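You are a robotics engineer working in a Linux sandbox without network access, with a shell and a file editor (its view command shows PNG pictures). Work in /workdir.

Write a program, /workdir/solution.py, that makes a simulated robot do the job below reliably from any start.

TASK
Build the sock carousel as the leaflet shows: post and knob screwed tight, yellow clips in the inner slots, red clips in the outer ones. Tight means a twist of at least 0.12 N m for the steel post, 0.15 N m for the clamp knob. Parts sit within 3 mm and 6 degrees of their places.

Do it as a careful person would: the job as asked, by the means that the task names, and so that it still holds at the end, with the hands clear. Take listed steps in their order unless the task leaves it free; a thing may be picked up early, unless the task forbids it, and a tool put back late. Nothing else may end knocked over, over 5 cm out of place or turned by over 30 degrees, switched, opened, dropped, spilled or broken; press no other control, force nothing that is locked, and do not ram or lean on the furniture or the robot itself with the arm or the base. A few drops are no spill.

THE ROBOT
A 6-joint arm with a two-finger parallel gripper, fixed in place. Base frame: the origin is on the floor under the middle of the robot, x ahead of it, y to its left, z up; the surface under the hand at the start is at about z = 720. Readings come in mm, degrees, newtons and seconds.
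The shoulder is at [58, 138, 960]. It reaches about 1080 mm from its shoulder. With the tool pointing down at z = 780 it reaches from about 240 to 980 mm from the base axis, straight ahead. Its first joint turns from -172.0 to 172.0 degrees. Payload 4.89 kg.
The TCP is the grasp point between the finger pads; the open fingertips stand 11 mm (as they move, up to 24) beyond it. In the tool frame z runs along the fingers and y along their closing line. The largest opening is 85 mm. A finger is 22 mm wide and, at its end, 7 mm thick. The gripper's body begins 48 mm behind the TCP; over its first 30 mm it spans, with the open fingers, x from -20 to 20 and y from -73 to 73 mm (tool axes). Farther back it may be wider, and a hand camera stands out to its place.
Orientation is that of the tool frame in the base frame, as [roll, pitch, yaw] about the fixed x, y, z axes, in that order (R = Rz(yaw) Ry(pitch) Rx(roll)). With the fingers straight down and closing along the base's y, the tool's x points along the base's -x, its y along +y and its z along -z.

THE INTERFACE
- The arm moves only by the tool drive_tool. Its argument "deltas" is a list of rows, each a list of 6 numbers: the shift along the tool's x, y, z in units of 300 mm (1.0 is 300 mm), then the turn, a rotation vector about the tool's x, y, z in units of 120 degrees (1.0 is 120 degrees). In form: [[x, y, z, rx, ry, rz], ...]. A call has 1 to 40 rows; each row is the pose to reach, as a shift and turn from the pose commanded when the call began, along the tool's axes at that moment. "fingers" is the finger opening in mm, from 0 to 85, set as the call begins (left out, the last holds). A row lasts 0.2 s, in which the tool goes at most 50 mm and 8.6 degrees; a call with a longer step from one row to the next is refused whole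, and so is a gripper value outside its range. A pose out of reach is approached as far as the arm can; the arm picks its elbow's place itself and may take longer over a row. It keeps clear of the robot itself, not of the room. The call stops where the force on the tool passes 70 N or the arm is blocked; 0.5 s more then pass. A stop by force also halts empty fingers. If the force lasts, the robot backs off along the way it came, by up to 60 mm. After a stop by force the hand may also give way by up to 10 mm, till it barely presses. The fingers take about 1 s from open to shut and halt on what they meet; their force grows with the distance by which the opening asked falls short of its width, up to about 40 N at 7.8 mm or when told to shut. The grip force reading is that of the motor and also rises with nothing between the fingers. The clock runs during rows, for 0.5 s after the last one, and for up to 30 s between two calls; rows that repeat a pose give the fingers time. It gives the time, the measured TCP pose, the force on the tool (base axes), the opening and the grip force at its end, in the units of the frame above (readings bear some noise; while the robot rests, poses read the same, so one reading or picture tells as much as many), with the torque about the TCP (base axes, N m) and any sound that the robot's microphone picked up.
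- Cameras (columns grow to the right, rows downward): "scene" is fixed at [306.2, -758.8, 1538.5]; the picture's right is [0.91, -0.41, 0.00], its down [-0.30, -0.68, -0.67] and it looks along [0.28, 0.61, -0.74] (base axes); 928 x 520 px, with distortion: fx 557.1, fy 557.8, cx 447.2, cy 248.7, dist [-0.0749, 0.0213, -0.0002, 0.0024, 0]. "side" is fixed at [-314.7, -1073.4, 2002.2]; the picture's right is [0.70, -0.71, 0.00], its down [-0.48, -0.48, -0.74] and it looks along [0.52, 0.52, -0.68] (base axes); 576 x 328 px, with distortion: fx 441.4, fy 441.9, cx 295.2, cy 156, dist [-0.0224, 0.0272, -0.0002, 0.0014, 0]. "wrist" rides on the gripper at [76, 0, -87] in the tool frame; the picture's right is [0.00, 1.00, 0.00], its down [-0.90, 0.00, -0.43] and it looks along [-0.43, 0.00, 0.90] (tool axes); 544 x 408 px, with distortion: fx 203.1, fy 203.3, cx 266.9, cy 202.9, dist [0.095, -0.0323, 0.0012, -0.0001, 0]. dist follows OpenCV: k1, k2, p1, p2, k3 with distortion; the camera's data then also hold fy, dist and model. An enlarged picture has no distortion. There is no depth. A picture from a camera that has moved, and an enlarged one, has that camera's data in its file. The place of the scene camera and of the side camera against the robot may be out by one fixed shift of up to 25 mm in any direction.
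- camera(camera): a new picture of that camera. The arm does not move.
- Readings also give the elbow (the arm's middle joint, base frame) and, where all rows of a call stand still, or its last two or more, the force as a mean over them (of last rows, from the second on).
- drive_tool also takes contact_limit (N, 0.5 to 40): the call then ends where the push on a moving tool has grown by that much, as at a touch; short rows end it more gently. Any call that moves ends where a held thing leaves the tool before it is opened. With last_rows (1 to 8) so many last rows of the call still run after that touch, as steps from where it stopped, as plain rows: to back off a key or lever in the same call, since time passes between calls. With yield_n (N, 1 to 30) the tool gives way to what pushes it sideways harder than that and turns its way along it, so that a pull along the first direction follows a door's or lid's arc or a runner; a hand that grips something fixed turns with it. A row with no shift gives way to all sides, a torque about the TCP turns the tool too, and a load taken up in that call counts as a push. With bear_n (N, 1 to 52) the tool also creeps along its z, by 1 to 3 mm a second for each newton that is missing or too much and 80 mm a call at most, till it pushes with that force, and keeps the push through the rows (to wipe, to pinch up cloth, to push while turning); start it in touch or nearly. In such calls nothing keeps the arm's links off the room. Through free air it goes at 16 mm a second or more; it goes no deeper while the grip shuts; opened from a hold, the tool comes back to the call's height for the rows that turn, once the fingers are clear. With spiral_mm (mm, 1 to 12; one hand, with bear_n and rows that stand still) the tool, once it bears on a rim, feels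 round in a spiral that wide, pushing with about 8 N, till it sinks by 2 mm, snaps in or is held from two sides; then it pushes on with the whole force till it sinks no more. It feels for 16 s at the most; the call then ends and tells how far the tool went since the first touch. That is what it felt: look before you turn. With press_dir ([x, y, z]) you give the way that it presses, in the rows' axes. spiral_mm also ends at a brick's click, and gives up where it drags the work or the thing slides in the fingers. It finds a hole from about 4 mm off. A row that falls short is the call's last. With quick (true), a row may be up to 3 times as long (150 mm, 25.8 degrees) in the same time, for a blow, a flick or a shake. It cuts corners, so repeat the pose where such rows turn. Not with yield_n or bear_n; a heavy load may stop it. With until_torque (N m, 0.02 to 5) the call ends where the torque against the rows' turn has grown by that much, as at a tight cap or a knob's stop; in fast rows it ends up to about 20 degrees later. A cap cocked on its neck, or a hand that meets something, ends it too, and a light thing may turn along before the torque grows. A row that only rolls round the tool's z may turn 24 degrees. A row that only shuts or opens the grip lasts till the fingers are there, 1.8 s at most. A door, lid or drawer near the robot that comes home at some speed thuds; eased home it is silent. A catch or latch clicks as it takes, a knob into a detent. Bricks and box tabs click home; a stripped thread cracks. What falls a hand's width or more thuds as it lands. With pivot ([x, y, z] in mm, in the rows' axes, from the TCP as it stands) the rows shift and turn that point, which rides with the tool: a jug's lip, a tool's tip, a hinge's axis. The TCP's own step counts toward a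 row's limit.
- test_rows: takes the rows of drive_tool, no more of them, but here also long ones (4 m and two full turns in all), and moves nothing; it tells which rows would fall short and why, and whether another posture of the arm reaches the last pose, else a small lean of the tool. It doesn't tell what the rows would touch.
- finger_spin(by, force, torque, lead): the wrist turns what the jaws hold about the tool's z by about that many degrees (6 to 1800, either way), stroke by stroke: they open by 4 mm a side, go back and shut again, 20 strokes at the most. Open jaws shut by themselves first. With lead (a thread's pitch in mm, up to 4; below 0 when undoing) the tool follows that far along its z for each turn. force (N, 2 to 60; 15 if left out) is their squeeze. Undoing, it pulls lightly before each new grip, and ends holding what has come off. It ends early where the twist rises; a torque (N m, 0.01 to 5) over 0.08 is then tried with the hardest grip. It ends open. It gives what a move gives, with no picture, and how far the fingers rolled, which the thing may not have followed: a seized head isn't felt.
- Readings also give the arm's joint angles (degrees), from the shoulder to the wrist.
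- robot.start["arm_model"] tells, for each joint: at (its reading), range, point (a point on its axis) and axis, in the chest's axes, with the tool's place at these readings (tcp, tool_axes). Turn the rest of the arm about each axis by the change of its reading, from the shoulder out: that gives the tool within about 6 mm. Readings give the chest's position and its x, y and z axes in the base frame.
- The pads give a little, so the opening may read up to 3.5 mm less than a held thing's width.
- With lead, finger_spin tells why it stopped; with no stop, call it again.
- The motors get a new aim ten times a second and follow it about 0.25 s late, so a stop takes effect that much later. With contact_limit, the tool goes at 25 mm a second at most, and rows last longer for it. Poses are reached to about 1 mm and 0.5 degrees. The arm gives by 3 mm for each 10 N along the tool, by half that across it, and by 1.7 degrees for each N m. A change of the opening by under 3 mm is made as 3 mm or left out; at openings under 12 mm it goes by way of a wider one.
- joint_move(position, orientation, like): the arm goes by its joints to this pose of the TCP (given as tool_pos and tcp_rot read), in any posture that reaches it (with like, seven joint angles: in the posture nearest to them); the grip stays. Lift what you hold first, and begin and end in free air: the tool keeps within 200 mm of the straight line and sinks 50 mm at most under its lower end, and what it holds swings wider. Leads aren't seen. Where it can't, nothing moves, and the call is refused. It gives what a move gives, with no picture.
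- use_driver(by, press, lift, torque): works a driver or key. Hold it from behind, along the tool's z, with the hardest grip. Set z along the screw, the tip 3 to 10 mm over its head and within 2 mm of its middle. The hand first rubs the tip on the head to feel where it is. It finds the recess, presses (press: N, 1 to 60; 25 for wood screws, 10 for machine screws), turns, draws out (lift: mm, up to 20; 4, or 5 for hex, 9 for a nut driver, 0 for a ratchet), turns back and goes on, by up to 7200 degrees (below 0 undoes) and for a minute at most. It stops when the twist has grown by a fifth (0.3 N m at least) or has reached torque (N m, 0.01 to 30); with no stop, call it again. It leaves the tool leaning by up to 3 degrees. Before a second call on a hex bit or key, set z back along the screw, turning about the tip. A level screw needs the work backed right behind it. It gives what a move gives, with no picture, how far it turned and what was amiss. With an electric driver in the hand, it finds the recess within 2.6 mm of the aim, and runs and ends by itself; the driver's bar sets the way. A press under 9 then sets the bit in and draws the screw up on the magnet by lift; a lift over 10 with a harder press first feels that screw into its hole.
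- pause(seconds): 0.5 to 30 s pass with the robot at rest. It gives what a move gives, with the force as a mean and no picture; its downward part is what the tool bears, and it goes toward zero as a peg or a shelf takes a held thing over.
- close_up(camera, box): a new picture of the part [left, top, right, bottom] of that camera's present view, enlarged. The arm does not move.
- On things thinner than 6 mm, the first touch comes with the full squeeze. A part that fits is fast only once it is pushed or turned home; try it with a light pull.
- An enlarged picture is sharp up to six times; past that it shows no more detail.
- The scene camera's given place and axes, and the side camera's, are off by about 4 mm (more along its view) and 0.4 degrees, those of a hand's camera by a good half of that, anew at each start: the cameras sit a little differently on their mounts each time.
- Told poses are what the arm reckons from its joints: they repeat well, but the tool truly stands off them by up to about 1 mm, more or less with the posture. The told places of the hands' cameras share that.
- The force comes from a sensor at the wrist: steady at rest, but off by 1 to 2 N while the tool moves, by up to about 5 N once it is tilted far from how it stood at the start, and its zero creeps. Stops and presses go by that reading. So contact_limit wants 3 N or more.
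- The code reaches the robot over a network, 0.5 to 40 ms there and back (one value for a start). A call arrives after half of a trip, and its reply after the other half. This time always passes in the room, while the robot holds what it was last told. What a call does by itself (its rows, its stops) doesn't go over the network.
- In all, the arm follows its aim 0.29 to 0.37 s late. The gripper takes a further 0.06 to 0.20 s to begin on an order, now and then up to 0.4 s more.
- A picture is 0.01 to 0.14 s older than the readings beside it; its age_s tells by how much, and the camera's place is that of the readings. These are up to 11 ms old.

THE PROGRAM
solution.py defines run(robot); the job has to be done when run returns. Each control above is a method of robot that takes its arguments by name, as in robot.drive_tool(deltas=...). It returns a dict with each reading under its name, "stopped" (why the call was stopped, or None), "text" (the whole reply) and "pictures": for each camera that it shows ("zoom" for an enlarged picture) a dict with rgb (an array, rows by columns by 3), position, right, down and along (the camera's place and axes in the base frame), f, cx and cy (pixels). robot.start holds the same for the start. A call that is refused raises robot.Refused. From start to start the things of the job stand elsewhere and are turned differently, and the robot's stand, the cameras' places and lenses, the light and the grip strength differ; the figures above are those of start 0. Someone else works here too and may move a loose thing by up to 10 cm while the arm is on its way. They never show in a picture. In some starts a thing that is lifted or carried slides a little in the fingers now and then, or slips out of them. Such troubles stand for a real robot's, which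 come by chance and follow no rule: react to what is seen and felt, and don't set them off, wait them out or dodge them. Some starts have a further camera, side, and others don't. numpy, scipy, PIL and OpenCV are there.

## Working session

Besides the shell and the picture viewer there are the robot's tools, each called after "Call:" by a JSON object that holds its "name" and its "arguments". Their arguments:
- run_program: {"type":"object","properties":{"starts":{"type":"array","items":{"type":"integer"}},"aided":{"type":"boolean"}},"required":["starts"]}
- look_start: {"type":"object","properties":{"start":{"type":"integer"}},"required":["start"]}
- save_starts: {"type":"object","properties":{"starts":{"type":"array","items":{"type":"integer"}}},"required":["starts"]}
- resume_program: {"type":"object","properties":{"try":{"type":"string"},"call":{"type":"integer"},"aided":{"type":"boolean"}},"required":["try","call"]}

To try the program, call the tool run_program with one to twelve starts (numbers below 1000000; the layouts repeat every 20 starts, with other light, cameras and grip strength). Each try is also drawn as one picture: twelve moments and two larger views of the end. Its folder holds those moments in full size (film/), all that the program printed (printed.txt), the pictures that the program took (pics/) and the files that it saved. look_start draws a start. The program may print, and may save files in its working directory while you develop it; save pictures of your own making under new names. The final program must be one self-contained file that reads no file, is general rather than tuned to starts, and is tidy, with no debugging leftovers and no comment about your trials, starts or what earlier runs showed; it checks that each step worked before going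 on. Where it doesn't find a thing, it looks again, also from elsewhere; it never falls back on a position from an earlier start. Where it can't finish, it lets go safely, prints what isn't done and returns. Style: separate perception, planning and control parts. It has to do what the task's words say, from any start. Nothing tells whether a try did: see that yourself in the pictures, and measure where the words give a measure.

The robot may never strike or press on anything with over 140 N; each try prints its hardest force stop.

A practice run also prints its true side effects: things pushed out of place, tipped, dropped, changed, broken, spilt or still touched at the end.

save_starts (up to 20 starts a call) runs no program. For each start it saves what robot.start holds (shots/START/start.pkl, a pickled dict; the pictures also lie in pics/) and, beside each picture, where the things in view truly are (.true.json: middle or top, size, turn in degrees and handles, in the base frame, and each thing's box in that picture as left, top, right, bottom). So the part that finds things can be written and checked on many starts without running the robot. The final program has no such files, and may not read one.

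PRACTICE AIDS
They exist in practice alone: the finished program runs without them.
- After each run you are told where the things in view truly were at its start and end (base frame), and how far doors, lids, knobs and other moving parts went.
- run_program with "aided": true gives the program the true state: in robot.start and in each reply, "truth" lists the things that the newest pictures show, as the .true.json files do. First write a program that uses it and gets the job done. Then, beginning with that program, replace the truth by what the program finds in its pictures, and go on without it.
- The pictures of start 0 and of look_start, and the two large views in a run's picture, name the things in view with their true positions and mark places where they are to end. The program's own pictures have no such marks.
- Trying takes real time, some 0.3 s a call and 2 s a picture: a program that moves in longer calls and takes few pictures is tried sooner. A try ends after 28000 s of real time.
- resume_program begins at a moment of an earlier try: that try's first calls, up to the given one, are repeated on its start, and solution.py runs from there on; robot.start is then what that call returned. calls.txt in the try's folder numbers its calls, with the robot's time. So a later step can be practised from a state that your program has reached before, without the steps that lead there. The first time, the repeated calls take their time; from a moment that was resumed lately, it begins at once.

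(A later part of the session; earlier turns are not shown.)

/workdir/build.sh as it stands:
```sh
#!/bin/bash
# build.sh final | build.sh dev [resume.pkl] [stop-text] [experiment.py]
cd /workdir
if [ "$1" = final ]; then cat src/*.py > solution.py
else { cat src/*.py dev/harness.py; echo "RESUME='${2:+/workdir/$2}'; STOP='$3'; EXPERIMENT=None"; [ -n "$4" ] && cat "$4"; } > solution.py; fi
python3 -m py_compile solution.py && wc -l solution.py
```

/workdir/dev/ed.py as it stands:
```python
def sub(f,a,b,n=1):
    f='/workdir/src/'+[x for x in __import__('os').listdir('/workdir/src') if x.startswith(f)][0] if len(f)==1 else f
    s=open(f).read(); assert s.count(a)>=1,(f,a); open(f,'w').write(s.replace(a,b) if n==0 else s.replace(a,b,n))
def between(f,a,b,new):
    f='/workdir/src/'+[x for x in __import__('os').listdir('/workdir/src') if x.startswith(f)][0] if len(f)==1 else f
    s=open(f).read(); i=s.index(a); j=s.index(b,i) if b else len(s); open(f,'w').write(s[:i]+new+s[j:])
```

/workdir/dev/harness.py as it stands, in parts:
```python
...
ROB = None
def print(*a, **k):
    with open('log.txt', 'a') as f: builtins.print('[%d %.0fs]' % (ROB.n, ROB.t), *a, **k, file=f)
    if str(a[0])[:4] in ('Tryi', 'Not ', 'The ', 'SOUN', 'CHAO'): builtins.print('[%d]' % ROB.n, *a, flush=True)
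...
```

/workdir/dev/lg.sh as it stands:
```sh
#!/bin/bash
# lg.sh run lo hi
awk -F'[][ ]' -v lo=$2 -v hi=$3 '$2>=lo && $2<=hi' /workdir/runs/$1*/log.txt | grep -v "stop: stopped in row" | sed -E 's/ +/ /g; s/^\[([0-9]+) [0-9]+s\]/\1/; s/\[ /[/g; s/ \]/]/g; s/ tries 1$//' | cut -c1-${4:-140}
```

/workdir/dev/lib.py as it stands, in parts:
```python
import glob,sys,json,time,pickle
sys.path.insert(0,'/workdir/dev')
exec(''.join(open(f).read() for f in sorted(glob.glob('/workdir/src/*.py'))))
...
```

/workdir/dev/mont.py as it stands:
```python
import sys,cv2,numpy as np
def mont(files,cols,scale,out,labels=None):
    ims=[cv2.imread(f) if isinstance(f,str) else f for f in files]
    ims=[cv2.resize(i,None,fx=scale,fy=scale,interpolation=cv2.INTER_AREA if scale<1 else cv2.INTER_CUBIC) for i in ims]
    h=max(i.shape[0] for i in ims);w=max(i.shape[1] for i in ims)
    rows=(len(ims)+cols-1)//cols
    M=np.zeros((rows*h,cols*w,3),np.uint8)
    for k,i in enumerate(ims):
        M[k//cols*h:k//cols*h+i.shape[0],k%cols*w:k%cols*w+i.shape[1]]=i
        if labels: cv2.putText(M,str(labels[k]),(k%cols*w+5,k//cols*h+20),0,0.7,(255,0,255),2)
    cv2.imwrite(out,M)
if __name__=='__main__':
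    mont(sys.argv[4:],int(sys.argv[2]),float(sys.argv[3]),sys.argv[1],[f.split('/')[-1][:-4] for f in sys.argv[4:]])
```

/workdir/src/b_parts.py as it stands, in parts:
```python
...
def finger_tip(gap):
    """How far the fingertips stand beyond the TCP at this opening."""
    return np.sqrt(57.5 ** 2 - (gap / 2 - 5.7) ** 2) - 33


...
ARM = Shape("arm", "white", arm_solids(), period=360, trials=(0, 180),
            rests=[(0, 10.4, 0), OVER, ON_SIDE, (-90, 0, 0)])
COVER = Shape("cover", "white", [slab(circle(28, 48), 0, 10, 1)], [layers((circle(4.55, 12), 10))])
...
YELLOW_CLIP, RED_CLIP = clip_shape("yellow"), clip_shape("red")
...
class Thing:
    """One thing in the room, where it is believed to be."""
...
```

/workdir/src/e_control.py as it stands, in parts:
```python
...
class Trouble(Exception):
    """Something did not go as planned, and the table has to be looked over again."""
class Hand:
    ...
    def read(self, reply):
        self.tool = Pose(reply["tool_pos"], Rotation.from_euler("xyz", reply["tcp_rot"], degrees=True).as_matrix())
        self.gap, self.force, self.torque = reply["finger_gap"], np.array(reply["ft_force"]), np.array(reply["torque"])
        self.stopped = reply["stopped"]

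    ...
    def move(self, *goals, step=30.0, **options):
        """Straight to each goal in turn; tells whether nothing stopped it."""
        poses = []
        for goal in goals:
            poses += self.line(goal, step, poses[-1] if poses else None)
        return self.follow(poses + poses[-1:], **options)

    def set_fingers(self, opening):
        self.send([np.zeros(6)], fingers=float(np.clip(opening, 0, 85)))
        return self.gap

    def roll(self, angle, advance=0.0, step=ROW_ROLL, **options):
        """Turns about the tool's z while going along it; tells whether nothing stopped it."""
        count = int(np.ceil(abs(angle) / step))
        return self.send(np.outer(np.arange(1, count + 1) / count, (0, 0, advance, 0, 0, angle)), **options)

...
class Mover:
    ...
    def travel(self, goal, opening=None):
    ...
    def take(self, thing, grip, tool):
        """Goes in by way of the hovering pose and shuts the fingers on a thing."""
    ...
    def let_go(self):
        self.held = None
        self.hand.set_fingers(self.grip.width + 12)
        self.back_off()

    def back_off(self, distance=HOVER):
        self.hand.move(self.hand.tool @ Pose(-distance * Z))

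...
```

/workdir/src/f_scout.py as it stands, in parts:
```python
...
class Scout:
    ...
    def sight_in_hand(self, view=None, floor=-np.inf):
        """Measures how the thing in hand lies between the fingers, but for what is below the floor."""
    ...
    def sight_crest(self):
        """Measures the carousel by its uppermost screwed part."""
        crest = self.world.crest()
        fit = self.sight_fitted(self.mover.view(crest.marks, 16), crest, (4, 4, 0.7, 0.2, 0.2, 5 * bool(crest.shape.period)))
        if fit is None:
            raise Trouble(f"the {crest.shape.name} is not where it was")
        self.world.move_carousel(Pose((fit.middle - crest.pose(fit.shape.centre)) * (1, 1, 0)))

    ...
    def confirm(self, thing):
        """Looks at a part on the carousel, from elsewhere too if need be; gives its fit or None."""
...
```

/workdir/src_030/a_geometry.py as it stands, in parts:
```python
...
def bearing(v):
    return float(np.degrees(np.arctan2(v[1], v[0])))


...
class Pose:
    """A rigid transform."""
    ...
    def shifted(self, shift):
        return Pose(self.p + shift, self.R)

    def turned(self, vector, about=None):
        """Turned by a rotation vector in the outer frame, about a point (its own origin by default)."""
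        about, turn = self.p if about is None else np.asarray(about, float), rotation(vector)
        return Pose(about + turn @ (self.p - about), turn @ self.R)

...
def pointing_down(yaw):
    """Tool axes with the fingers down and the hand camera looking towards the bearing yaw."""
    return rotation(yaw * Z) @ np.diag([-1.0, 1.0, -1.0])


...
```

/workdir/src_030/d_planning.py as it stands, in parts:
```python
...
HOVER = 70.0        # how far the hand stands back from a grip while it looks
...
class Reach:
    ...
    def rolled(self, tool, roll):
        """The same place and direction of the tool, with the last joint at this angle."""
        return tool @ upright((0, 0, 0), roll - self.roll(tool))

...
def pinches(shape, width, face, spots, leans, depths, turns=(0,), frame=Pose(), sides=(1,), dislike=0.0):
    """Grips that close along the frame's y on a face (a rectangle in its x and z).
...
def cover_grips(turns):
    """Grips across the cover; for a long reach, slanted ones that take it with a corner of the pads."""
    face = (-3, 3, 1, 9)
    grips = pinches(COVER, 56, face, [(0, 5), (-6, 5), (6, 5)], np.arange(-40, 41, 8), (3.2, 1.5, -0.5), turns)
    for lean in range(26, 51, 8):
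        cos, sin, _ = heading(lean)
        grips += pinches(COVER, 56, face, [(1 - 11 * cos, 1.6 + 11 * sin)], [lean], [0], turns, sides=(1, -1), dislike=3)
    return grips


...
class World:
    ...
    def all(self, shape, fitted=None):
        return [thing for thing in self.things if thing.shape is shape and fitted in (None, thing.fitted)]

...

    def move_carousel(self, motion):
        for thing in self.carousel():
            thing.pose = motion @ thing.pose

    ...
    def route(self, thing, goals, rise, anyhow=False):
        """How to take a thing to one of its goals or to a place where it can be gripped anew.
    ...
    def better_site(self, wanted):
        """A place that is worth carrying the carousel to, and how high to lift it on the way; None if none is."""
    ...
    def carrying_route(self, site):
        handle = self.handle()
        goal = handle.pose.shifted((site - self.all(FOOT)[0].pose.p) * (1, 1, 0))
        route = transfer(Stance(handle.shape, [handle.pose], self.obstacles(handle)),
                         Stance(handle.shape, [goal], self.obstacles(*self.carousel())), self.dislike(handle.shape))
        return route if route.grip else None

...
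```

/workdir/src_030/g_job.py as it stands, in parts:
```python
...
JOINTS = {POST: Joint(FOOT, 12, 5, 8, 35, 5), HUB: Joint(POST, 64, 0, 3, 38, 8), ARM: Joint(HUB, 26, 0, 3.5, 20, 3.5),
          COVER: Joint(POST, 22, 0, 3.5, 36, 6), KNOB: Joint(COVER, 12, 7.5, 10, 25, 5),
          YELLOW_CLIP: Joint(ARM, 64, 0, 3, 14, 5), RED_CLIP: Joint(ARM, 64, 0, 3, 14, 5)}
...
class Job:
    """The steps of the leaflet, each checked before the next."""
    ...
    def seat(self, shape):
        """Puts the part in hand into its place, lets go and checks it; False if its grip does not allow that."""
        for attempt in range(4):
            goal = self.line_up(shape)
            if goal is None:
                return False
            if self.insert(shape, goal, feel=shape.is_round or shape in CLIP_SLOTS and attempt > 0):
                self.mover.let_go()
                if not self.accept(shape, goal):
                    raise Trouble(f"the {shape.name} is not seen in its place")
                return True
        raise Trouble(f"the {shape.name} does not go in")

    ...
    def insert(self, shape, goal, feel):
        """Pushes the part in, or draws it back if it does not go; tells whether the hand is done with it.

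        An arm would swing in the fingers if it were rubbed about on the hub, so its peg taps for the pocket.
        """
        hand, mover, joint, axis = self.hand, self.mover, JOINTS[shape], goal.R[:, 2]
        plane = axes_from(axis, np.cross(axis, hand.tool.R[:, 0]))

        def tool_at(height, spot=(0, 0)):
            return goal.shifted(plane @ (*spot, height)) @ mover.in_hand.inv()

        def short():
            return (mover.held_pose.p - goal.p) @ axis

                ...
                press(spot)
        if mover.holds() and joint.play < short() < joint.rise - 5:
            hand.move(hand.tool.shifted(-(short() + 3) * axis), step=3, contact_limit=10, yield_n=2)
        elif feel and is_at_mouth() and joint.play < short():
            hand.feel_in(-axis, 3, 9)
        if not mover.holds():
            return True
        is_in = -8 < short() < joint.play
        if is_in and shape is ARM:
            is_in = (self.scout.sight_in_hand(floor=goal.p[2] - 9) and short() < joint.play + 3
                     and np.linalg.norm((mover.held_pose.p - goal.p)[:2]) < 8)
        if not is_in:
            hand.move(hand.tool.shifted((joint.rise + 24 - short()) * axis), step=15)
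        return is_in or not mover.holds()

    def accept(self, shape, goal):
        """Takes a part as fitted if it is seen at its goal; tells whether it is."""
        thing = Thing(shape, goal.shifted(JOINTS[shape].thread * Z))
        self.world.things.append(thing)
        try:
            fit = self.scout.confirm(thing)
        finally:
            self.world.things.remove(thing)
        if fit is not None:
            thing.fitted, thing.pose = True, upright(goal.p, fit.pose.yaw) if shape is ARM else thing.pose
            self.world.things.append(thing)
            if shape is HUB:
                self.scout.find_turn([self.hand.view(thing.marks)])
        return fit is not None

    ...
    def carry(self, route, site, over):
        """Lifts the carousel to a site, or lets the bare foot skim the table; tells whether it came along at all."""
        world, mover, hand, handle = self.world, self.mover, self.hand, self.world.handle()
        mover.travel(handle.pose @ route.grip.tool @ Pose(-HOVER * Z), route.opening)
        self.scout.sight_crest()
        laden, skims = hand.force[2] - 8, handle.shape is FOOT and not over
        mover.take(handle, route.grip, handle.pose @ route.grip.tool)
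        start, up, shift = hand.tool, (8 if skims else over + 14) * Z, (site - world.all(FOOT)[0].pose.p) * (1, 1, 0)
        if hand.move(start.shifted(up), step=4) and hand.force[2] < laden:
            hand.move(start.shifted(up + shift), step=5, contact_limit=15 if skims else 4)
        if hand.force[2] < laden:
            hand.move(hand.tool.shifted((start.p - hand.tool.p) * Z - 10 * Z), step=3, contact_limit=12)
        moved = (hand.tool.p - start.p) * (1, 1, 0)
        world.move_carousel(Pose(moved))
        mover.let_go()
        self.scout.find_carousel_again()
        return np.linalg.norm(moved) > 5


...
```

```bash
cd /workdir && ls runs/031_start142/ck036* && cat > exp/lift2.py <<'E'
def EXPERIMENT(job):
    world, mover, hand = job.world, job.mover, job.hand
    def say(t): builtins.print('  ', t, 'gap %.1f' % hand.gap, 'F', hand.force, 'T', hand.torque, 'z %.1f' % hand.tool.p[2], 'ff', ROB.last['finger_force'], flush=True)
    site, over = world.better_site(world.all(YELLOW_CLIP, fitted=False)); route = world.carrying_route(site)
    builtins.print('grip', route.grip.tool.p, 'lean', 180 - route.grip.tool.tilt, 'arms', [round(a.pose.yaw) for a in world.all(ARM)])
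    for turn, dz in ((0, 0), (0, -1.5), (18, 0), (36, 0), (54, 0)):
        handle = world.handle()
        tool = (handle.pose @ route.grip.tool).turned(turn * Z, about=handle.pose.p)
        mover.travel(tool @ Pose(-HOVER * Z), route.opening); job.scout.sight_crest()
        tool = (handle.pose @ route.grip.tool).turned(turn * Z, about=handle.pose.p).shifted(dz * Z)
        builtins.print('turn', turn, 'dz', dz, 'closing line', round(bearing(tool.R[:, 1])))
        hand.move(tool, step=10, contact_limit=6); say('in')
        hand.set_fingers(0); say('shut'); start = hand.tool
        for up in (4, 8, 14):
            hand.move(start.shifted(up * Z), step=4); say('up %d' % up)
        hand.read(ROB.pause(seconds=4)); say('later')
        hand.move(start, step=3); hand.set_fingers(70); mover.back_off()
E
./build.sh dev runs/031_start142/ck0362.pkl "" exp/lift2.py
```

```text
runs/031_start142/ck0362.pkl
2347 solution.py
```

Call:
{"name": "resume_program", "arguments": {"try": "031_start142", "call": 362}}

```text
start 142: the program ran to its end; ended at 838 s after 55 calls; force stops 0; side effects: none; picture: runs/032_start142/film.png
truly, at the start (base frame, mm): carousel foot middle [623.0, -214.0, 738.0], turned 88.0 degrees; pocketed hub middle [472.0, -125.0, 736.0], turned -127.0 degrees; white carousel arm middle [431.0, 194.0, 753.0], turned -47.0 degrees; white carousel arm middle [829.0, 114.0, 726.0], turned 117.0 degrees; white carousel arm middle [723.0, -45.0, 726.0], turned -104.0 degrees; white carousel arm middle [594.0, 240.0, 736.0], turned 120.0 degrees; white carousel arm middle [597.0, -33.0, 726.0], turned -42.0 degrees; round hub cover middle [791.0, -244.0, 725.0], turned -123.0 degrees; yellow sock clip middle [433.0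, -337.0, 764.0], turned -102.0 degrees; yellow sock clip middle [482.0, -347.0, 764.0], turned -102.0 degrees; yellow sock clip middle [531.0, -357.0, 764.0], turned -102.0 degrees; yellow sock clip middle [580.0, -367.0, 764.0], turned -102.0 degrees; yellow sock clip middle [629.0, -378.0, 764.0], turned -102.0 degrees; red sock clip middle [504.0, -450.0, 764.0], turned -92.0 degrees; red sock clip middle [553.0, -452.0, 764.0], turned -92.0 degrees; red sock clip middle [603.0, -454.0, 764.0], turned -92.0 degrees
truly, at the end (base frame, mm): carousel foot middle [623.0, -215.0, 738.0], turned 89.0 degrees; pocketed hub middle [623.0, -215.0, 880.0], turned -123.0 degrees; white carousel arm middle [535.0, -219.0, 888.0], turned -177.0 degrees; white carousel arm middle [600.0, -300.0, 888.0], turned -105.0 degrees; white carousel arm middle [697.0, -263.0, 888.0], turned -33.0 degrees; white carousel arm middle [591.0, -132.0, 888.0], turned 111.0 degrees; white carousel arm middle [691.0, -159.0, 888.0], turned 39.0 degrees; round hub cover middle [623.0, -214.0, 911.0], turned -132.0 degrees; yellow sock clip middle [538.0, -219.0, 880.0], turned 0.0 degrees; yellow sock clip middle [694.0, -260.0, 880.0], turned -33.0 degrees; yellow sock clip middle [600.0, -296.0, 880.0], turned -105.0 degrees; yellow sock clip middle [580.0, -367.0, 764.0], turned -102.0 degrees; yellow sock clip middle [689.0, -161.0, 880.0], turned -141.0 degrees; red sock clip middle [504.0, -450.0, 764.0], turned -92.0 degrees; red sock clip middle [553.0, -452.0, 764.0], turned -92.0 degrees; red sock clip middle [603.0, -454.0, 764.0], turned -92.0 degrees
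grip [-5.8   1.55 23.5 ] lean 0.0 arms [-35, 37, -107, 109, -179]
turn 0 dz 0 closing line 71
   in gap 69.8 F [-0.4  0.1  0.6] T [-0.01 -0.06  0.  ] z 930.6 ff 0.2
   shut gap 55.4 F [0.1 3.2 2.9] T [ 0.01 -0.06 -0.02] z 931.0 ff 28.6
   up 4 gap 55.4 F [ 1.6  2.1 -5.8] T [-0.03 -0.09 -0.01] z 931.0 ff 28.9
   up 8 gap 55.4 F [  0.1  -0.2 -19.4] T [ 0.07  0.12 -0.03] z 935.8 ff 28.4
   up 14 gap 33.5 F [1.1 0.8 1.2] T [ 0.01 -0.06 -0.02] z 952.3 ff 20.1
   later gap 33.5 F [0.5 0.4 0.3] T [-0.08 -0.04 -0.02] z 952.3 ff 29.0
turn 0 dz -1.5 closing line 71
   in gap 69.8 F [0.4 0.2 0.8] T [ 0.    0.05 -0.01] z 928.6 ff 0.1
   shut gap 55.1 F [0.5 3.5 2.9] T [-0.01  0.01 -0.01] z 929.0 ff 28.5
   up 4 gap 55.1 F [ 2.2  2.5 -6.3] T [-0.03 -0.03 -0.01] z 929.0 ff 28.8
   up 8 gap 55.1 F [ -0.1   0.2 -19.9] T [ 0.04  0.08 -0.02] z 934.0 ff 28.7
   up 14 gap 55.1 F [ -0.3  -0.4 -19.8] T [ 0.14  0.07 -0.04] z 948.6 ff 28.3
   later gap 55.1 F [ -0.3  -0.3 -19.7] T [ 0.12  0.06 -0.03] z 949.2 ff 28.3
turn 18 dz 0 closing line 89
   in gap 69.8 F [-0.1 -0.2  0.5] T [ 0.03 -0.02  0.  ] z 930.2 ff 0.1
   shut gap 55.1 F [0.  3.2 2.8] T [ 0.   -0.02 -0.01] z 930.5 ff 28.3
   up 4 gap 55.1 F [ 1.6  2.3 -6.1] T [-0.01 -0.03 -0.01] z 930.5 ff 28.1
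   up 8 gap 38.9 F [-0.1  0.1  0.4] T [ 0.01 -0.02 -0.03] z 942.8 ff 1.1
   up 14 gap 33.1 F [-0.5 -5.3 -4.6] T [-0.13 -0.05 -0.03] z 942.9 ff 29.2
   later gap 33.1 F [-1.  -5.1 -4.1] T [ 0.   -0.07 -0.01] z 943.0 ff 29.3
turn 36 dz 0 closing line 107
   in gap 70.9 F [-0.2 -0.2  0.7] T [ 0.04 -0.05 -0.03] z 930.3 ff 0.2
   shut gap 56.2 F [-0.9  2.5  0.4] T [ 0.04 -0.17 -0.02] z 930.4 ff 28.8
   up 4 gap 56.2 F [-2.2  2.9 -5.5] T [-0.03 -0.14 -0.02] z 930.4 ff 28.8
   up 8 gap 56.2 F [ -0.6  -0.1 -19.8] T [ 0.    0.04 -0.03] z 935.2 ff 28.2
   up 14 gap 56.2 F [ -0.1  -0.3 -19.9] T [ 0.02  0.1  -0.03] z 950.5 ff 28.7
   later gap 56.2 F [ -0.1  -0.3 -20. ] T [ 0.02  0.1  -0.05] z 950.5 ff 28.6
turn 54 dz 0 closing line 125
   in gap 70.9 F [-0.5  0.1  0.7] T [ 0.   -0.06 -0.01] z 930.1 ff 0.0
   shut gap 54.7 F [-3.5  1.2  1. ] T [-0.04 -0.03 -0.03] z 930.6 ff 28.4
   up 4 gap 54.7 F [-2.9  0.4 -6.1] T [-0.06 -0.06 -0.03] z 930.6 ff 28.5
   up 8 gap 54.4 F [  0.   -0.1 -20. ] T [-0.03  0.08 -0.04] z 936.1 ff 27.9
   up 14 gap 54.4 F [ -0.1  -0.1 -19.8] T [-0.03  0.07 -0.04] z 949.9 ff 27.3
   later gap 54.4 F [ -0.1  -0.1 -19.8] T [-0.02  0.07 -0.04] z 950.0 ff 27.6
```

```bash
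cd /workdir && cat > /tmp/e2.py <<'E'
import sys; sys.path.insert(0,'/workdir/dev')
from ed import *
sub('d','''    face = (-3, 3, 1, 9)
    grips = pinches(COVER, 56, face, [(0, 5), (-6, 5), (6, 5)], np.arange(-40, 41, 8), (3.2, 1.5, -0.5), turns)
''','''    face, grips = (-3, 3, 1, 9), []
    for x in (0, -6, 6):
        grips += pinches(COVER, 56, face, [(x, 5)], np.arange(-40, 41, 8), (3.2, 1.5, -0.5), turns, dislike=abs(x) / 8)
''')
sub('g','''        mover.take(handle, route.grip, handle.pose @ route.grip.tool)
''','''        deeper = 3 * (handle.shape is COVER)        # its low rim bears the weight only with the tips on the arms
        mover.take(handle, route.grip, handle.pose.shifted(-deeper * Z) @ route.grip.tool)
''')
E
python3 /tmp/e2.py; sed -i 's/for turn, dz in .*/for turn, dz in ((0, -3), (9, -3), (18, -3), (27, -3), (36, -3), (45, -3), (54, -3), (63, -3), (18, -5), (18, 0)):/; s/for up in (4, 8, 14)/for up in (14,)/' exp/lift2.py; sed -i "s/; say('in')//" exp/lift2.py; ./build.sh dev runs/031_start142/ck0362.pkl "" exp/lift2.py
```

```text
2349 solution.py
```

Call:
{"name": "resume_program", "arguments": {"try": "031_start142", "call": 362}}

```text
start 142: the program ran to its end; ended at 915 s after 90 calls; force stops 0; side effects: none; picture: runs/033_start142/film.png
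truly, at the start (base frame, mm): carousel foot middle [623.0, -214.0, 738.0], turned 88.0 degrees; pocketed hub middle [472.0, -125.0, 736.0], turned -127.0 degrees; white carousel arm middle [431.0, 194.0, 753.0], turned -47.0 degrees; white carousel arm middle [829.0, 114.0, 726.0], turned 117.0 degrees; white carousel arm middle [723.0, -45.0, 726.0], turned -104.0 degrees; white carousel arm middle [594.0, 240.0, 736.0], turned 120.0 degrees; white carousel arm middle [597.0, -33.0, 726.0], turned -42.0 degrees; round hub cover middle [791.0, -244.0, 725.0], turned -123.0 degrees; yellow sock clip middle [433.0, -337.0, 764.0], turned -102.0 degrees; yellow sock clip middle [482.0, -347.0, 764.0], turned -102.0 degrees; yellow sock clip middle [531.0, -357.0, 764.0], turned -102.0 degrees; yellow sock clip middle [580.0, -367.0, 764.0], turned -102.0 degrees; yellow sock clip middle [629.0, -378.0, 764.0], turned -102.0 degrees; red sock clip middle [504.0, -450.0, 764.0], turned -92.0 degrees; red sock clip middle [553.0, -452.0, 764.0], turned -92.0 degrees; red sock clip middle [603.0, -454.0, 764.0], turned -92.0 degrees
truly, at the end (base frame, mm): carousel foot middle [626.0, -215.0, 738.0], turned 84.0 degrees; pocketed hub middle [626.0, -215.0, 880.0], turned -128.0 degrees; white carousel arm middle [538.0, -212.0, 888.0], turned 178.0 degrees; white carousel arm middle [596.0, -298.0, 888.0], turned -110.0 degrees; white carousel arm middle [696.0, -270.0, 888.0], turned -38.0 degrees; white carousel arm middle [602.0, -130.0, 888.0], turned 106.0 degrees; white carousel arm middle [700.0, -166.0, 888.0], turned 34.0 degrees; round hub cover middle [627.0, -214.0, 911.0], turned -137.0 degrees; yellow sock clip middle [542.0, -212.0, 880.0], turned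 -2.0 degrees; yellow sock clip middle [693.0, -266.0, 880.0], turned -38.0 degrees; yellow sock clip middle [597.0, -295.0, 880.0], turned -110.0 degrees; yellow sock clip middle [580.0, -367.0, 764.0], turned -102.0 degrees; yellow sock clip middle [697.0, -168.0, 880.0], turned -146.0 degrees; red sock clip middle [504.0, -450.0, 764.0], turned -92.0 degrees; red sock clip middle [553.0, -452.0, 764.0], turned -92.0 degrees; red sock clip middle [603.0, -454.0, 764.0], turned -92.0 degrees
927.4 ff 28.7
   up 14 gap 55.4 F [  0.    0.  -20.1] T [ 0.   -0.04 -0.03] z 940.6 ff 28.5
   later gap 55.4 F [ -0.1  -0.1 -19.6] T [ 0.03 -0.02 -0.03] z 940.2 ff 28.0
turn 9 dz -3 closing line 80
   shut gap 56.2 F [0.9 2.7 0.4] T [ 0.02  0.02 -0.02] z 927.7 ff 28.9
   up 14 gap 56.2 F [  0.2  -0.2 -19.9] T [ 0.02 -0.01 -0.04] z 941.5 ff 28.7
   later gap 56.2 F [ -0.2   0.1 -19.9] T [ 0.02 -0.04 -0.03] z 940.9 ff 28.4
turn 18 dz -3 closing line 89
   shut gap 54.7 F [0.5 2.7 0.9] T [ 0.03 -0.02 -0.01] z 927.4 ff 27.8
   up 14 gap 54.4 F [  0.2  -0.4 -20.1] T [ 0.07 -0.05 -0.03] z 941.0 ff 26.9
   later gap 54.4 F [ -0.1   0.1 -19.8] T [ 0.04 -0.02 -0.02] z 940.6 ff 27.0
turn 27 dz -3 closing line 98
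   shut gap 55.4 F [-0.4  3.1  3.2] T [ 0.01 -0.04 -0.04] z 927.3 ff 28.5
   up 14 gap 55.4 F [ -0.1   0.  -19.9] T [ 0.01 -0.06 -0.02] z 940.3 ff 27.7
   later gap 55.4 F [ -0.1  -0.1 -19.9] T [ 0.02 -0.03 -0.03] z 940.0 ff 28.3
turn 36 dz -3 closing line 107
   shut gap 56.2 F [0.3 2.8 1. ] T [-0.01 -0.05 -0.04] z 926.7 ff 28.9
   up 14 gap 56.2 F [  0.4  -0.2 -20.5] T [ 0.03  0.   -0.04] z 939.6 ff 27.9
   later gap 56.2 F [  0.   -0.3 -19.7] T [ 0.07 -0.01 -0.04] z 939.4 ff 28.7
turn 45 dz -3 closing line 116
   shut gap 54.7 F [-0.2  2.9  1.1] T [-0.01 -0.06 -0.03] z 927.0 ff 28.1
   up 14 gap 54.0 F [  0.   -0.4 -19.7] T [ 0.08 -0.01 -0.04] z 934.0 ff 26.3
   later gap 54.0 F [ -0.1  -0.1 -19.9] T [ 0.04 -0.02 -0.05] z 934.1 ff 26.4
turn 54 dz -3 closing line 125
   shut gap 55.4 F [-2.5  2.8  0.8] T [ 0.07 -0.05 -0.02] z 927.0 ff 29.1
   up 14 gap 55.4 F [ -0.2  -0.1 -20. ] T [ 0.03 -0.04 -0.04] z 940.3 ff 28.5
   later gap 55.4 F [ -0.4  -0.2 -19.8] T [ 0.04 -0.07 -0.05] z 940.2 ff 28.4
turn 63 dz -3 closing line 134
   shut gap 56.2 F [-3.6  0.7  1. ] T [ 0.08 -0.07  0.01] z 927.7 ff 28.4
   up 14 gap 56.2 F [ -0.1  -0.3 -20. ] T [ 0.02 -0.08 -0.04] z 940.7 ff 27.5
   later gap 56.2 F [ -0.2  -0.6 -19.8] T [ 0.1  -0.02 -0.04] z 940.6 ff 28.8
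turn 18 dz -5 closing line 89
   shut gap 54.7 F [-0.7  3.1  4.9] T [ 0.   -0.06 -0.04] z 926.8 ff 28.8
   up 14 gap 54.0 F [ -0.4  -0.1 -19.7] T [ 0.05 -0.07 -0.04] z 932.6 ff 27.7
   later gap 54.0 F [ -0.3   0.  -19.6] T [ 0.03 -0.07 -0.04] z 932.9 ff 26.8
turn 18 dz 0 closing line 89
   shut gap 54.0 F [0.7 2.  0.6] T [ 0.31 -0.08 -0.01] z 930.3 ff 29.3
   up 14 gap 54.0 F [ -0.2  -0.3 -20. ] T [ 0.06 -0.08 -0.04] z 944.0 ff 28.3
   later gap 54.0 F [ -0.3  -0.2 -20.2] T [ 0.06 -0.05 -0.04] z 943.8 ff 28.3
```

```bash
cd /workdir && cat /tmp/m.py | head -20; python3 /tmp/m.py 031_start141 2 1.2 278 302 328 336 2>&1 | tail -3; dev/lg.sh 031_start141 326 340; sed -n '294,302p' runs/031_start141/calls.txt
```

```text
import sys,glob
sys.path.insert(0,'/workdir/dev')
from mont import mont
d=glob.glob('/workdir/runs/'+sys.argv[1]+'*')[0]
fs=[f for c in sys.argv[4:] for f in sorted(glob.glob(d+'/o%04d_*.jpg'%int(c)))[:1]]
mont(fs,int(sys.argv[2]),float(sys.argv[3]),'/tmp/m.png'); print(fs)
['/workdir/runs/031_start141/o0278_held.jpg', '/workdir/runs/031_start141/o0302_held.jpg', '/workdir/runs/031_start141/o0328_held.jpg', '/workdir/runs/031_start141/o0336_held.jpg']
326 find_turn True -19.8
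326 stock True {'cover': 1, 'yellow clip': 5, 'red clip': 5, 'knob': 1} 7.1s level 718.7
326 WAIT shifted [39.99 5.09 5.] lean 7
328 held arm sup 0.96 n265 shift [-0.2 -0. -2.7] turn [0.4 0.1 0.8]
328 fitted hub sup 0.92 n61 shift [-0.3 -1.1 -0.] turn [0.7 -0.2 0.]
330 move err [0.26 -1.03 26.81] F [0. 1. 0.] gap 24.0
332 move err [-0.16 -0.35 27.35] F [0.5 0.6 -0.6] gap 24.0
334 move err [-0.42 -0.8 1.57] F [0.6 0.9 0.5] gap 24.0
336 held arm sup 0.96 n269 shift [0. -0.2 0.2] turn [-0.3 -0.1 -0.]
339 fitted arm sup 0.98 n351 shift [-0.9 0.9 -2.1] turn [-2.1 -1.1 0.2]
339 STEP fit the cover
339 route cover [607.3 -308. 717.8] yaw 1.9 tilt 0.1 cost 1.8 at [-4. 4. 23.] lean 0/0 j6 1/15 open 70 3.2s
294 570.8 s drive_tool
295 571.7 s drive_tool
296 575.1 s drive_tool
297 576.0 s drive_tool
298 577.4 s drive_tool
299 578.3 s drive_tool
300 579.8 s drive_tool
301 581.1 s drive_tool
302 581.1 s close_up
```

View /tmp/m.png

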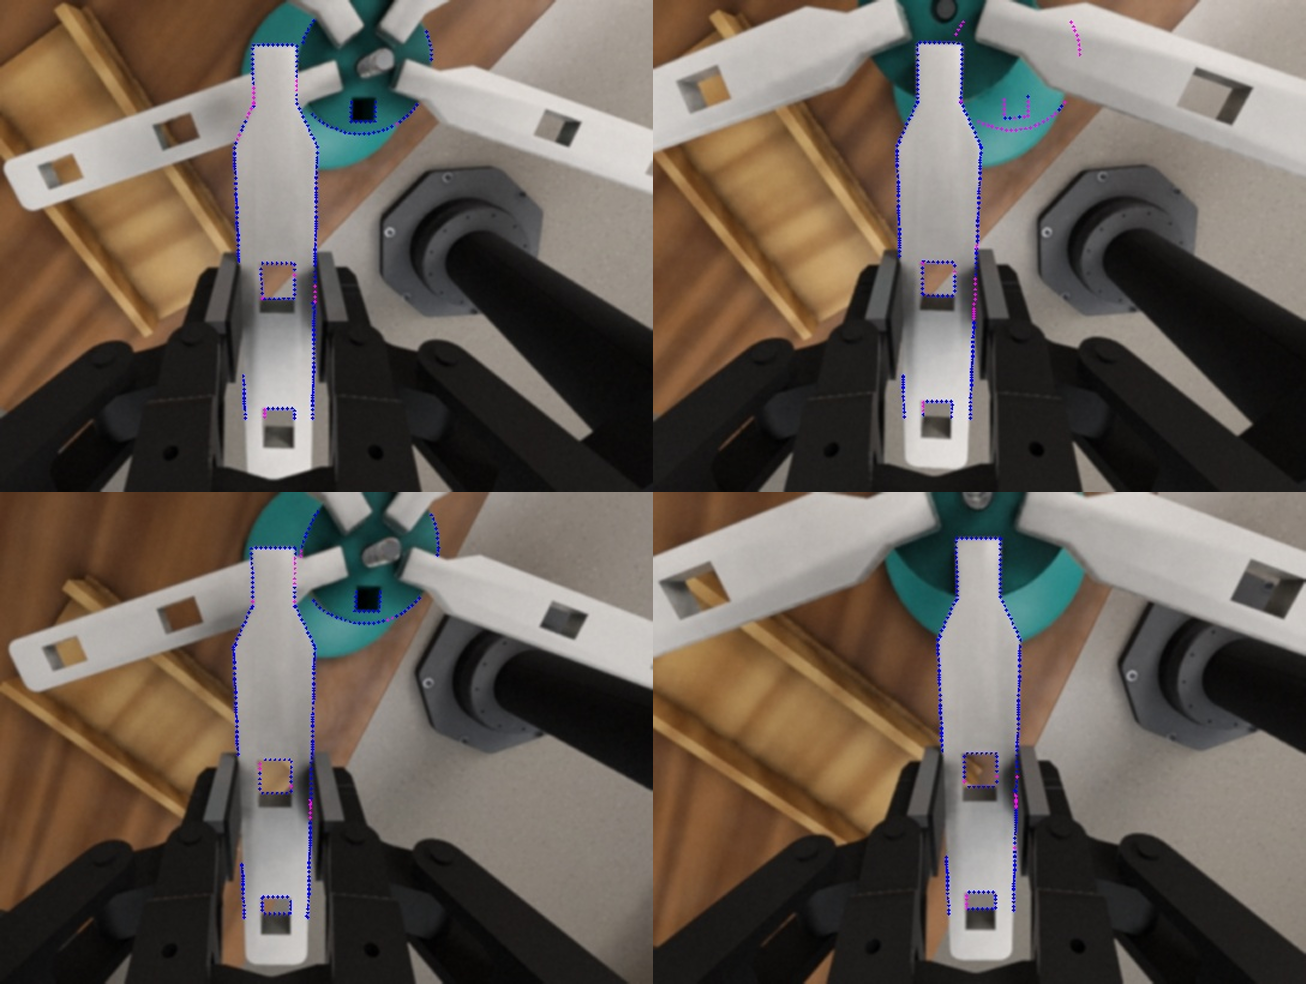

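```bash
cd /workdir && cat > /tmp/e3.py <<'E'
import sys; sys.path.insert(0,'/workdir/dev')
from ed import *
sub('g','''                if not self.accept(shape, goal):
                    raise Trouble(f"the {shape.name} is not seen in its place")
''','''                if not (self.accept(shape, goal) or shape is ARM and self.press_home(goal)):
                    raise Trouble(f"the {shape.name} is not seen in its place")
''')
sub('g','''        An arm would swing in the fingers if it were rubbed about on the hub, so its peg taps for the pocket.
''','''        An arm would swing in the fingers if it were rubbed about on the hub, so its peg taps for the pocket;
        a peg that wedges is left there, as drawing it back would lift the hub.
''')
sub('g','''        if is_in and shape is ARM:
            is_in = (self.scout.sight_in_hand(floor=goal.p[2] - 9) and short() < joint.play + 3
''','''        if shape is ARM and -8 < short() < joint.rise - 5:
            is_in = (self.scout.sight_in_hand(floor=goal.p[2] - 9) and short() < joint.rise - 8
''')
sub('g','''    def accept(self, shape, goal):''','''    def press_home(self, goal):
        """Presses on an arm's root with the shut fingertips; tells whether the arm is then seen in its place."""
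        hand, reach = self.hand, self.world.reach
        tool = reach.rolled(Pose(goal(2 * X) + finger_tip(0) * Z, pointing_down(0)), reach.roll(hand.tool))
        self.mover.travel(tool.shifted(HOVER * Z), 0)
        hand.move(tool.shifted(30 * Z), tool.shifted(-2 * Z), step=3, contact_limit=8)
        self.mover.back_off()
        hand.set_fingers(50)
        return self.accept(ARM, goal)

    def accept(self, shape, goal):''')
E
python3 /tmp/e3.py; ./build.sh dev runs/031_start141/ck0262.pkl "cover"
```

```text
2343 solution.py
```

Call:
{"name": "resume_program", "arguments": {"try": "031_start141", "call": 262}}

```text
start 141: the program ran to its end; ended at 556 s after 24 calls; force stops 0; side effects: none; picture: runs/034_start141/film.png
truly, at the start (base frame, mm): carousel foot middle [861.0, -129.0, 738.0], turned -79.0 degrees; pocketed hub middle [701.0, -94.0, 736.0], turned 54.0 degrees; white carousel arm middle [628.0, 335.0, 730.0], turned 80.0 degrees; white carousel arm middle [674.0, 175.0, 743.0], turned -118.0 degrees; white carousel arm middle [797.0, 21.0, 726.0], turned -177.0 degrees; white carousel arm middle [770.0, 186.0, 742.0], turned -108.0 degrees; white carousel arm middle [1021.0, 114.0, 726.0], turned -156.0 degrees; round hub cover middle [607.0, -309.0, 725.0], turned 54.0 degrees; yellow sock clip middle [691.0, -274.0, 764.0], turned -98.0 degrees; yellow sock clip middle [741.0, -281.0, 764.0], turned -98.0 degrees; yellow sock clip middle [790.0, -288.0, 764.0], turned -98.0 degrees; yellow sock clip middle [840.0, -295.0, 764.0], turned -98.0 degrees; yellow sock clip middle [889.0, -302.0, 764.0], turned -98.0 degrees; red sock clip middle [598.0, -429.0, 764.0], turned -81.0 degrees; red sock clip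 middle [647.0, -422.0, 764.0], turned -81.0 degrees; red sock clip middle [697.0, -414.0, 764.0], turned -81.0 degrees
truly, at the end (base frame, mm): carousel foot middle [630.0, -1.0, 738.0], turned -79.0 degrees; pocketed hub middle [631.0, -1.0, 880.0], turned 42.0 degrees; white carousel arm middle [675.0, 76.0, 887.0], turned 60.0 degrees; white carousel arm middle [717.0, -19.0, 887.0], turned -12.0 degrees; white carousel arm middle [550.0, -36.0, 887.0], turned -156.0 degrees; white carousel arm middle [639.0, -89.0, 887.0], turned -84.0 degrees; white carousel arm middle [572.0, 65.0, 887.0], turned 132.0 degrees; round hub cover middle [607.0, -309.0, 725.0], turned 54.0 degrees; yellow sock clip middle [691.0, -274.0, 764.0], turned -98.0 degrees; yellow sock clip middle [741.0, -281.0, 764.0], turned -98.0 degrees; yellow sock clip middle [790.0, -288.0, 764.0], turned -98.0 degrees; yellow sock clip middle [840.0, -295.0, 764.0], turned -98.0 degrees; yellow sock clip middle [889.0, -302.0, 764.0], turned -98.0 degrees; red sock clip middle [598.0, -429.0, 764.0], turned -81.0 degrees; red sock clip middle [647.0, -422.0, 764.0], turned -81.0 degrees; red sock clip middle [697.0, -414.0, 764.0], turned -81.0 degrees
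[286] The carousel is built.
```

```bash
cd /workdir && grep -n "press_home" src/*.py && dev/lg.sh 034_start141 262 290 | tail -8 && cat > exp/wedge.py <<'E'
# dev only: lets go of each arm while its peg is only partly in
_insert = Job.insert; DEPTHS = [12, 16, 8, 14, 10]
def insert(self, shape, goal, feel):
    r = _insert(self, shape, goal, feel)
    if r and shape is ARM and self.mover.held:
        d = DEPTHS.pop(0); self.hand.move(self.hand.tool.shifted(d * Z), step=3); print('CHAOS left proud by', d)
    return r
Job.insert = insert
_home = Job.press_home
def press_home(self, goal):
    r = _home(self, goal); print('CHAOS pressed home', r); return r
Job.press_home = press_home
E
grep "STEP fit the arm" runs/031_start141/log.txt; ls runs/031_start141/ck0* | tr '\n' ' '
```

```text
src/g_job.py:180:                if not (self.accept(shape, goal) or shape is ARM and self.press_home(goal)):
src/g_job.py:250:    def press_home(self, goal):
278 held arm sup 0.94 n245 shift [-0.6 0.7 0.] turn [0.2 0.3 0.1]
278 fitted hub sup 0.94 n50 shift [0.7 0.3 -0.2] turn [0.3 0.1 0.2]
280 move err [0.1 0.22 1.51] F [0. 0.3 0.2] gap 24.0
282 held arm sup 0.93 n251 shift [0.3 0.1 0.5] turn [-0.3 -0.2 -0.]
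285 fitted arm sup 0.99 n354 shift [-0.1 0.7 -1.6] turn [-1.4 -1.4 0.1]
285 STEP fit the cover
286 move err [0.4 -0.2 0.23] F [0.5 0.1 -1.2] gap 36.1
286 The carousel is built.
[186 381s] STEP fit the arm
[206 413s] STEP fit the arm
[224 445s] STEP fit the arm
[244 476s] STEP fit the arm
[262 506s] STEP fit the arm
runs/031_start141/ck0000.pkl runs/031_start141/ck0032.pkl runs/031_start141/ck0067.pkl runs/031_start141/ck0091.pkl runs/031_start141/ck0139.pkl runs/031_start141/ck0171.pkl runs/031_start141/ck0186.pkl runs/031_start141/ck0206.pkl runs/031_start141/ck0224.pkl runs/031_start141/ck0244.pkl runs/031_start141/ck0262.pkl runs/031_start141/ck0302.pkl runs/031_start141/ck0326.pkl runs/031_start141/ck0339.pkl runs/031_start141/ck0352.pkl runs/031_start141/ck0369.pkl runs/031_start141/ck0411.pkl runs/031_start141/ck0424.pkl runs/031_start141/ck0437.pkl runs/031_start141/ck0450.pkl runs/031_start141/ck0467.pkl runs/031_start141/ck0480.pkl runs/031_start141/ck0493.pkl runs/031_start141/ck0506.pkl runs/031_start141/ck0519.pkl runs/031_start141/ck0533.pkl runs/031_start141/ck0546.pkl runs/031_start141/ck0550.pkl runs/031_start141/ck0551.pkl 
```

```bash
cd /workdir && ./build.sh dev runs/031_start141/ck0186.pkl "cover" exp/wedge.py
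```

```text
2355 solution.py
```

Call:
{"name": "resume_program", "arguments": {"try": "031_start141", "call": 186}}

```text
start 141: the program ran to its end; ended at 635 s after 141 calls; force stops 0; side effects: none; picture: runs/035_start141/film.png
truly, at the start (base frame, mm): carousel foot middle [861.0, -129.0, 738.0], turned -79.0 degrees; pocketed hub middle [701.0, -94.0, 736.0], turned 54.0 degrees; white carousel arm middle [628.0, 335.0, 730.0], turned 80.0 degrees; white carousel arm middle [674.0, 175.0, 743.0], turned -118.0 degrees; white carousel arm middle [797.0, 21.0, 726.0], turned -177.0 degrees; white carousel arm middle [770.0, 186.0, 742.0], turned -108.0 degrees; white carousel arm middle [1021.0, 114.0, 726.0], turned -156.0 degrees; round hub cover middle [607.0, -309.0, 725.0], turned 54.0 degrees; yellow sock clip middle [691.0, -274.0, 764.0], turned -98.0 degrees; yellow sock clip middle [741.0, -281.0, 764.0], turned -98.0 degrees; yellow sock clip middle [790.0, -288.0, 764.0], turned -98.0 degrees; yellow sock clip middle [840.0, -295.0, 764.0], turned -98.0 degrees; yellow sock clip middle [889.0, -302.0, 764.0], turned -98.0 degrees; red sock clip middle [598.0, -429.0, 764.0], turned -81.0 degrees; red sock clip middle [647.0, -422.0, 764.0], turned -81.0 degrees; red sock clip middle [697.0, -414.0, 764.0], turned -81.0 degrees
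truly, at the end (base frame, mm): carousel foot middle [630.0, -1.0, 738.0], turned -79.0 degrees; pocketed hub middle [630.0, 0.0, 880.0], turned 44.0 degrees; white carousel arm middle [672.0, 77.0, 887.0], turned 62.0 degrees; white carousel arm middle [717.0, -16.0, 887.0], turned -10.0 degrees; white carousel arm middle [550.0, -38.0, 887.0], turned -154.0 degrees; white carousel arm middle [642.0, -88.0, 887.0], turned -82.0 degrees; white carousel arm middle [569.0, 64.0, 896.0], turned 134.0 degrees; round hub cover middle [607.0, -309.0, 725.0], turned 54.0 degrees; yellow sock clip middle [691.0, -274.0, 764.0], turned -98.0 degrees; yellow sock clip middle [741.0, -281.0, 764.0], turned -98.0 degrees; yellow sock clip middle [790.0, -288.0, 764.0], turned -98.0 degrees; yellow sock clip middle [840.0, -295.0, 764.0], turned -98.0 degrees; yellow sock clip middle [889.0, -302.0, 764.0], turned -98.0 degrees; red sock clip middle [598.0, -429.0, 764.0], turned -81.0 degrees; red sock clip middle [647.0, -422.0, 764.0], turned -81.0 degrees; red sock clip middle [697.0, -414.0, 764.0], turned -81.0 degrees
[205] CHAOS left proud by 12
[232] CHAOS left proud by 16
[244] CHAOS pressed home True
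[262] CHAOS left proud by 8
[274] CHAOS pressed home True
[290] CHAOS left proud by 14
[302] CHAOS pressed home True
[323] CHAOS left proud by 10
[327] The carousel is built.
```

```bash
cd /workdir && cat > /tmp/e4.py <<'E'
import sys; sys.path.insert(0,'/workdir/dev')
from ed import *
sub('g','''                self.mover.let_go()
                if not (self.accept(shape, goal) or shape is ARM and self.press_home(goal)):
''','''                released = self.mover.held_pose
                self.mover.let_go()
                if shape is ARM and released.p[2] > goal.p[2] + JOINTS[ARM].play:
                    self.press_home(released, goal)
                if not self.accept(shape, goal):
''')
between('g','    def press_home(self, goal):','        if fit is not None:\n            thing.fitted','''    def press_home(self, released, goal):
        """Presses an arm that stands too high down by its root, with the shut fingertips."""
        hand, reach = self.hand, self.world.reach
        tool = reach.rolled(Pose(goal(2 * X) + finger_tip(0) * Z, pointing_down(0)), reach.roll(hand.tool))
        with self.world.including(Thing(ARM, released)):
            self.mover.travel(tool.shifted(HOVER * Z), 0)
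        hand.move(tool.shifted(35 * Z))
        for force in (8, 20):
            hand.move(tool.shifted(-2 * Z), step=3, contact_limit=force)
            if is_home := hand.tool.p[2] < tool.p[2] + JOINTS[ARM].play:
                break
        self.mover.back_off()
        hand.set_fingers(50)
        if not is_home:
            raise Trouble("the arm's peg does not go home")

    def accept(self, shape, goal):
        """Takes a part as fitted if it is seen at its goal; tells whether it is."""
        thing = Thing(shape, goal.shifted(JOINTS[shape].thread * Z))
        with self.world.including(thing):
            fit = self.scout.confirm(thing)
''')
sub('d','''    def move_carousel(self, motion):''','''    @contextlib.contextmanager
    def including(self, thing):
        """Counts a thing among the obstacles for a while."""
        self.things.append(thing)
        try:
            yield
        finally:
            self.things.remove(thing)

    def move_carousel(self, motion):''')
E
python3 /tmp/e4.py; sed -i "s/^def press_home(self, goal):/def press_home(self, *a):/; s/r = _home(self, goal); print('CHAOS pressed home', r); return r/_home(self, *a); print('CHAOS pressed home')/" exp/wedge.py; ./build.sh dev runs/031_start141/ck0186.pkl "cover" exp/wedge.py
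```

```text
2370 solution.py
```

Call:
{"name": "resume_program", "arguments": {"try": "031_start141", "call": 186}}

```text
start 141: the program ran to its end; ended at 676 s after 167 calls; force stops 0; side effects: none; picture: runs/036_start141/film.png
truly, at the start (base frame, mm): carousel foot middle [861.0, -129.0, 738.0], turned -79.0 degrees; pocketed hub middle [701.0, -94.0, 736.0], turned 54.0 degrees; white carousel arm middle [628.0, 335.0, 730.0], turned 80.0 degrees; white carousel arm middle [674.0, 175.0, 743.0], turned -118.0 degrees; white carousel arm middle [797.0, 21.0, 726.0], turned -177.0 degrees; white carousel arm middle [770.0, 186.0, 742.0], turned -108.0 degrees; white carousel arm middle [1021.0, 114.0, 726.0], turned -156.0 degrees; round hub cover middle [607.0, -309.0, 725.0], turned 54.0 degrees; yellow sock clip middle [691.0, -274.0, 764.0], turned -98.0 degrees; yellow sock clip middle [741.0, -281.0, 764.0], turned -98.0 degrees; yellow sock clip middle [790.0, -288.0, 764.0], turned -98.0 degrees; yellow sock clip middle [840.0, -295.0, 764.0], turned -98.0 degrees; yellow sock clip middle [889.0, -302.0, 764.0], turned -98.0 degrees; red sock clip middle [598.0, -429.0, 764.0], turned -81.0 degrees; red sock clip middle [647.0, -422.0, 764.0], turned -81.0 degrees; red sock clip middle [697.0, -414.0, 764.0], turned -81.0 degrees
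truly, at the end (base frame, mm): carousel foot middle [630.0, -1.0, 738.0], turned -79.0 degrees; pocketed hub middle [630.0, -1.0, 880.0], turned 43.0 degrees; white carousel arm middle [673.0, 77.0, 887.0], turned 61.0 degrees; white carousel arm middle [717.0, -18.0, 887.0], turned -11.0 degrees; white carousel arm middle [550.0, -39.0, 887.0], turned -155.0 degrees; white carousel arm middle [642.0, -88.0, 887.0], turned -83.0 degrees; white carousel arm middle [570.0, 64.0, 887.0], turned 133.0 degrees; round hub cover middle [607.0, -309.0, 725.0], turned 54.0 degrees; yellow sock clip middle [691.0, -274.0, 764.0], turned -98.0 degrees; yellow sock clip middle [741.0, -281.0, 764.0], turned -98.0 degrees; yellow sock clip middle [790.0, -288.0, 764.0], turned -98.0 degrees; yellow sock clip middle [840.0, -295.0, 764.0], turned -98.0 degrees; yellow sock clip middle [889.0, -302.0, 764.0], turned -98.0 degrees; red sock clip middle [598.0, -429.0, 764.0], turned -81.0 degrees; red sock clip middle [647.0, -422.0, 764.0], turned -81.0 degrees; red sock clip middle [697.0, -414.0, 764.0], turned -81.0 degrees
[204] CHAOS left proud by 12
[211] CHAOS pressed home
[228] CHAOS left proud by 16
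[235] CHAOS pressed home
[254] CHAOS left proud by 8
[261] CHAOS pressed home
[278] CHAOS left proud by 14
[285] CHAOS pressed home
[299] Trying again, since the arm has left the fingers.
[344] CHAOS left proud by 10
[351] CHAOS pressed home
[353] The carousel is built.
```

```bash
cd /workdir && ./build.sh final && awk 'length>120{print FILENAME":"FNR": "length}' src/*.py; python3 - <<'E'
import ast,re,collections
s=open('/workdir/solution.py').read(); t=ast.parse(s)
words=collections.Counter(re.findall(r'\w+',s))
for n in ast.walk(t):
    if isinstance(n,(ast.FunctionDef,ast.ClassDef)) and words[n.name]<2 and not n.name.startswith('__'): print('unused def',n.name)
    if isinstance(n,ast.Name) and isinstance(n.ctx,ast.Store) and words[n.id]<2: print('unused name',n.id,n.lineno)
    if isinstance(n,ast.Attribute) and isinstance(n.ctx,ast.Store) and words[n.attr]<2: print('unused attr',n.attr)
    if isinstance(n,ast.FunctionDef):
        used={x.id for x in ast.walk(n) if isinstance(x,ast.Name) and isinstance(x.ctx,ast.Load)}
        for a in n.args.args:
            if a.arg not in used and a.arg!='self': print('unused arg',n.name,a.arg)
        for x in ast.walk(n):
            if isinstance(x,ast.Name) and isinstance(x.ctx,ast.Store) and x.id not in used and x.id!='_': print('unused local',n.name,x.id)
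E
grep -n "#" solution.py | grep -v "# ===\|# ---" | cut -c1-170
```

```text
2187 solution.py
src/c_perception.py:278: 121
src/d_planning.py:126: 121
src/d_planning.py:409: 121
src/e_control.py:101: 121
src/e_control.py:166: 121
src/f_scout.py:219: 122
src/f_scout.py:242: 125
unused def run
18:# Geometry
177:# Models of the parts, the things around them, and the hand
181:POST_SEAT, HUB_SEAT, COVER_SEAT, KNOB_SEAT = 24.0, 144.0, 186.0, 196.0     # above the foot's underside
183:IN_STAND, IN_RACK = Pose(5 * Z), Pose(70 * Z)                               # how the post and the clips are laid out
184:RACK_TOP = 34.0                                                             # what is lower is hidden in the rack
185:INNER_SLOT, OUTER_SLOT = 67.0, 122.0                                        # along an arm, from its peg
186:POCKETS = [upright(18 * heading(72 * k) + 42 * Z, 72 * k) for k in range(5)]   # the arms' poses on the hub
275:MIRROR = "mirror"       # no colour of its own
307:PARTS = {POST: 1, HUB: 1, ARM: 5, COVER: 1, KNOB: 1, YELLOW_CLIP: 5, RED_CLIP: 5}      # in the leaflet's order
345:# Perception
802:# Planning
804:HOVER = 70.0        # how far the hand stands back from a grip while it looks
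805:LIFT = 55.0         # how far a thing is raised once it is gripped
806:ROOM = 20.0         # clearance kept on the way
807:SAG = 10.0          # further clearance for a load, which may slide down
1355:# Control
1537:# Looking: where the hand camera goes, and what is made of its pictures
1826:# The job
1834:TIGHT, AMPLE = {POST: 0.12, KNOB: 0.15}, 0.29       # N m: the twist that is asked for, and the one aimed at
1835:TAPS = sorted(itertools.product(1.6 * np.arange(-2, 4), (0, 1.6, -1.6)),     # spots at which an arm's peg is tried
1837:STROKE = 162.0                                      # the last joint turns from minus to plus this angle
2168:        deeper = 3 * (handle.shape is COVER)        # its low rim bears the weight only with the tips on the arms
```

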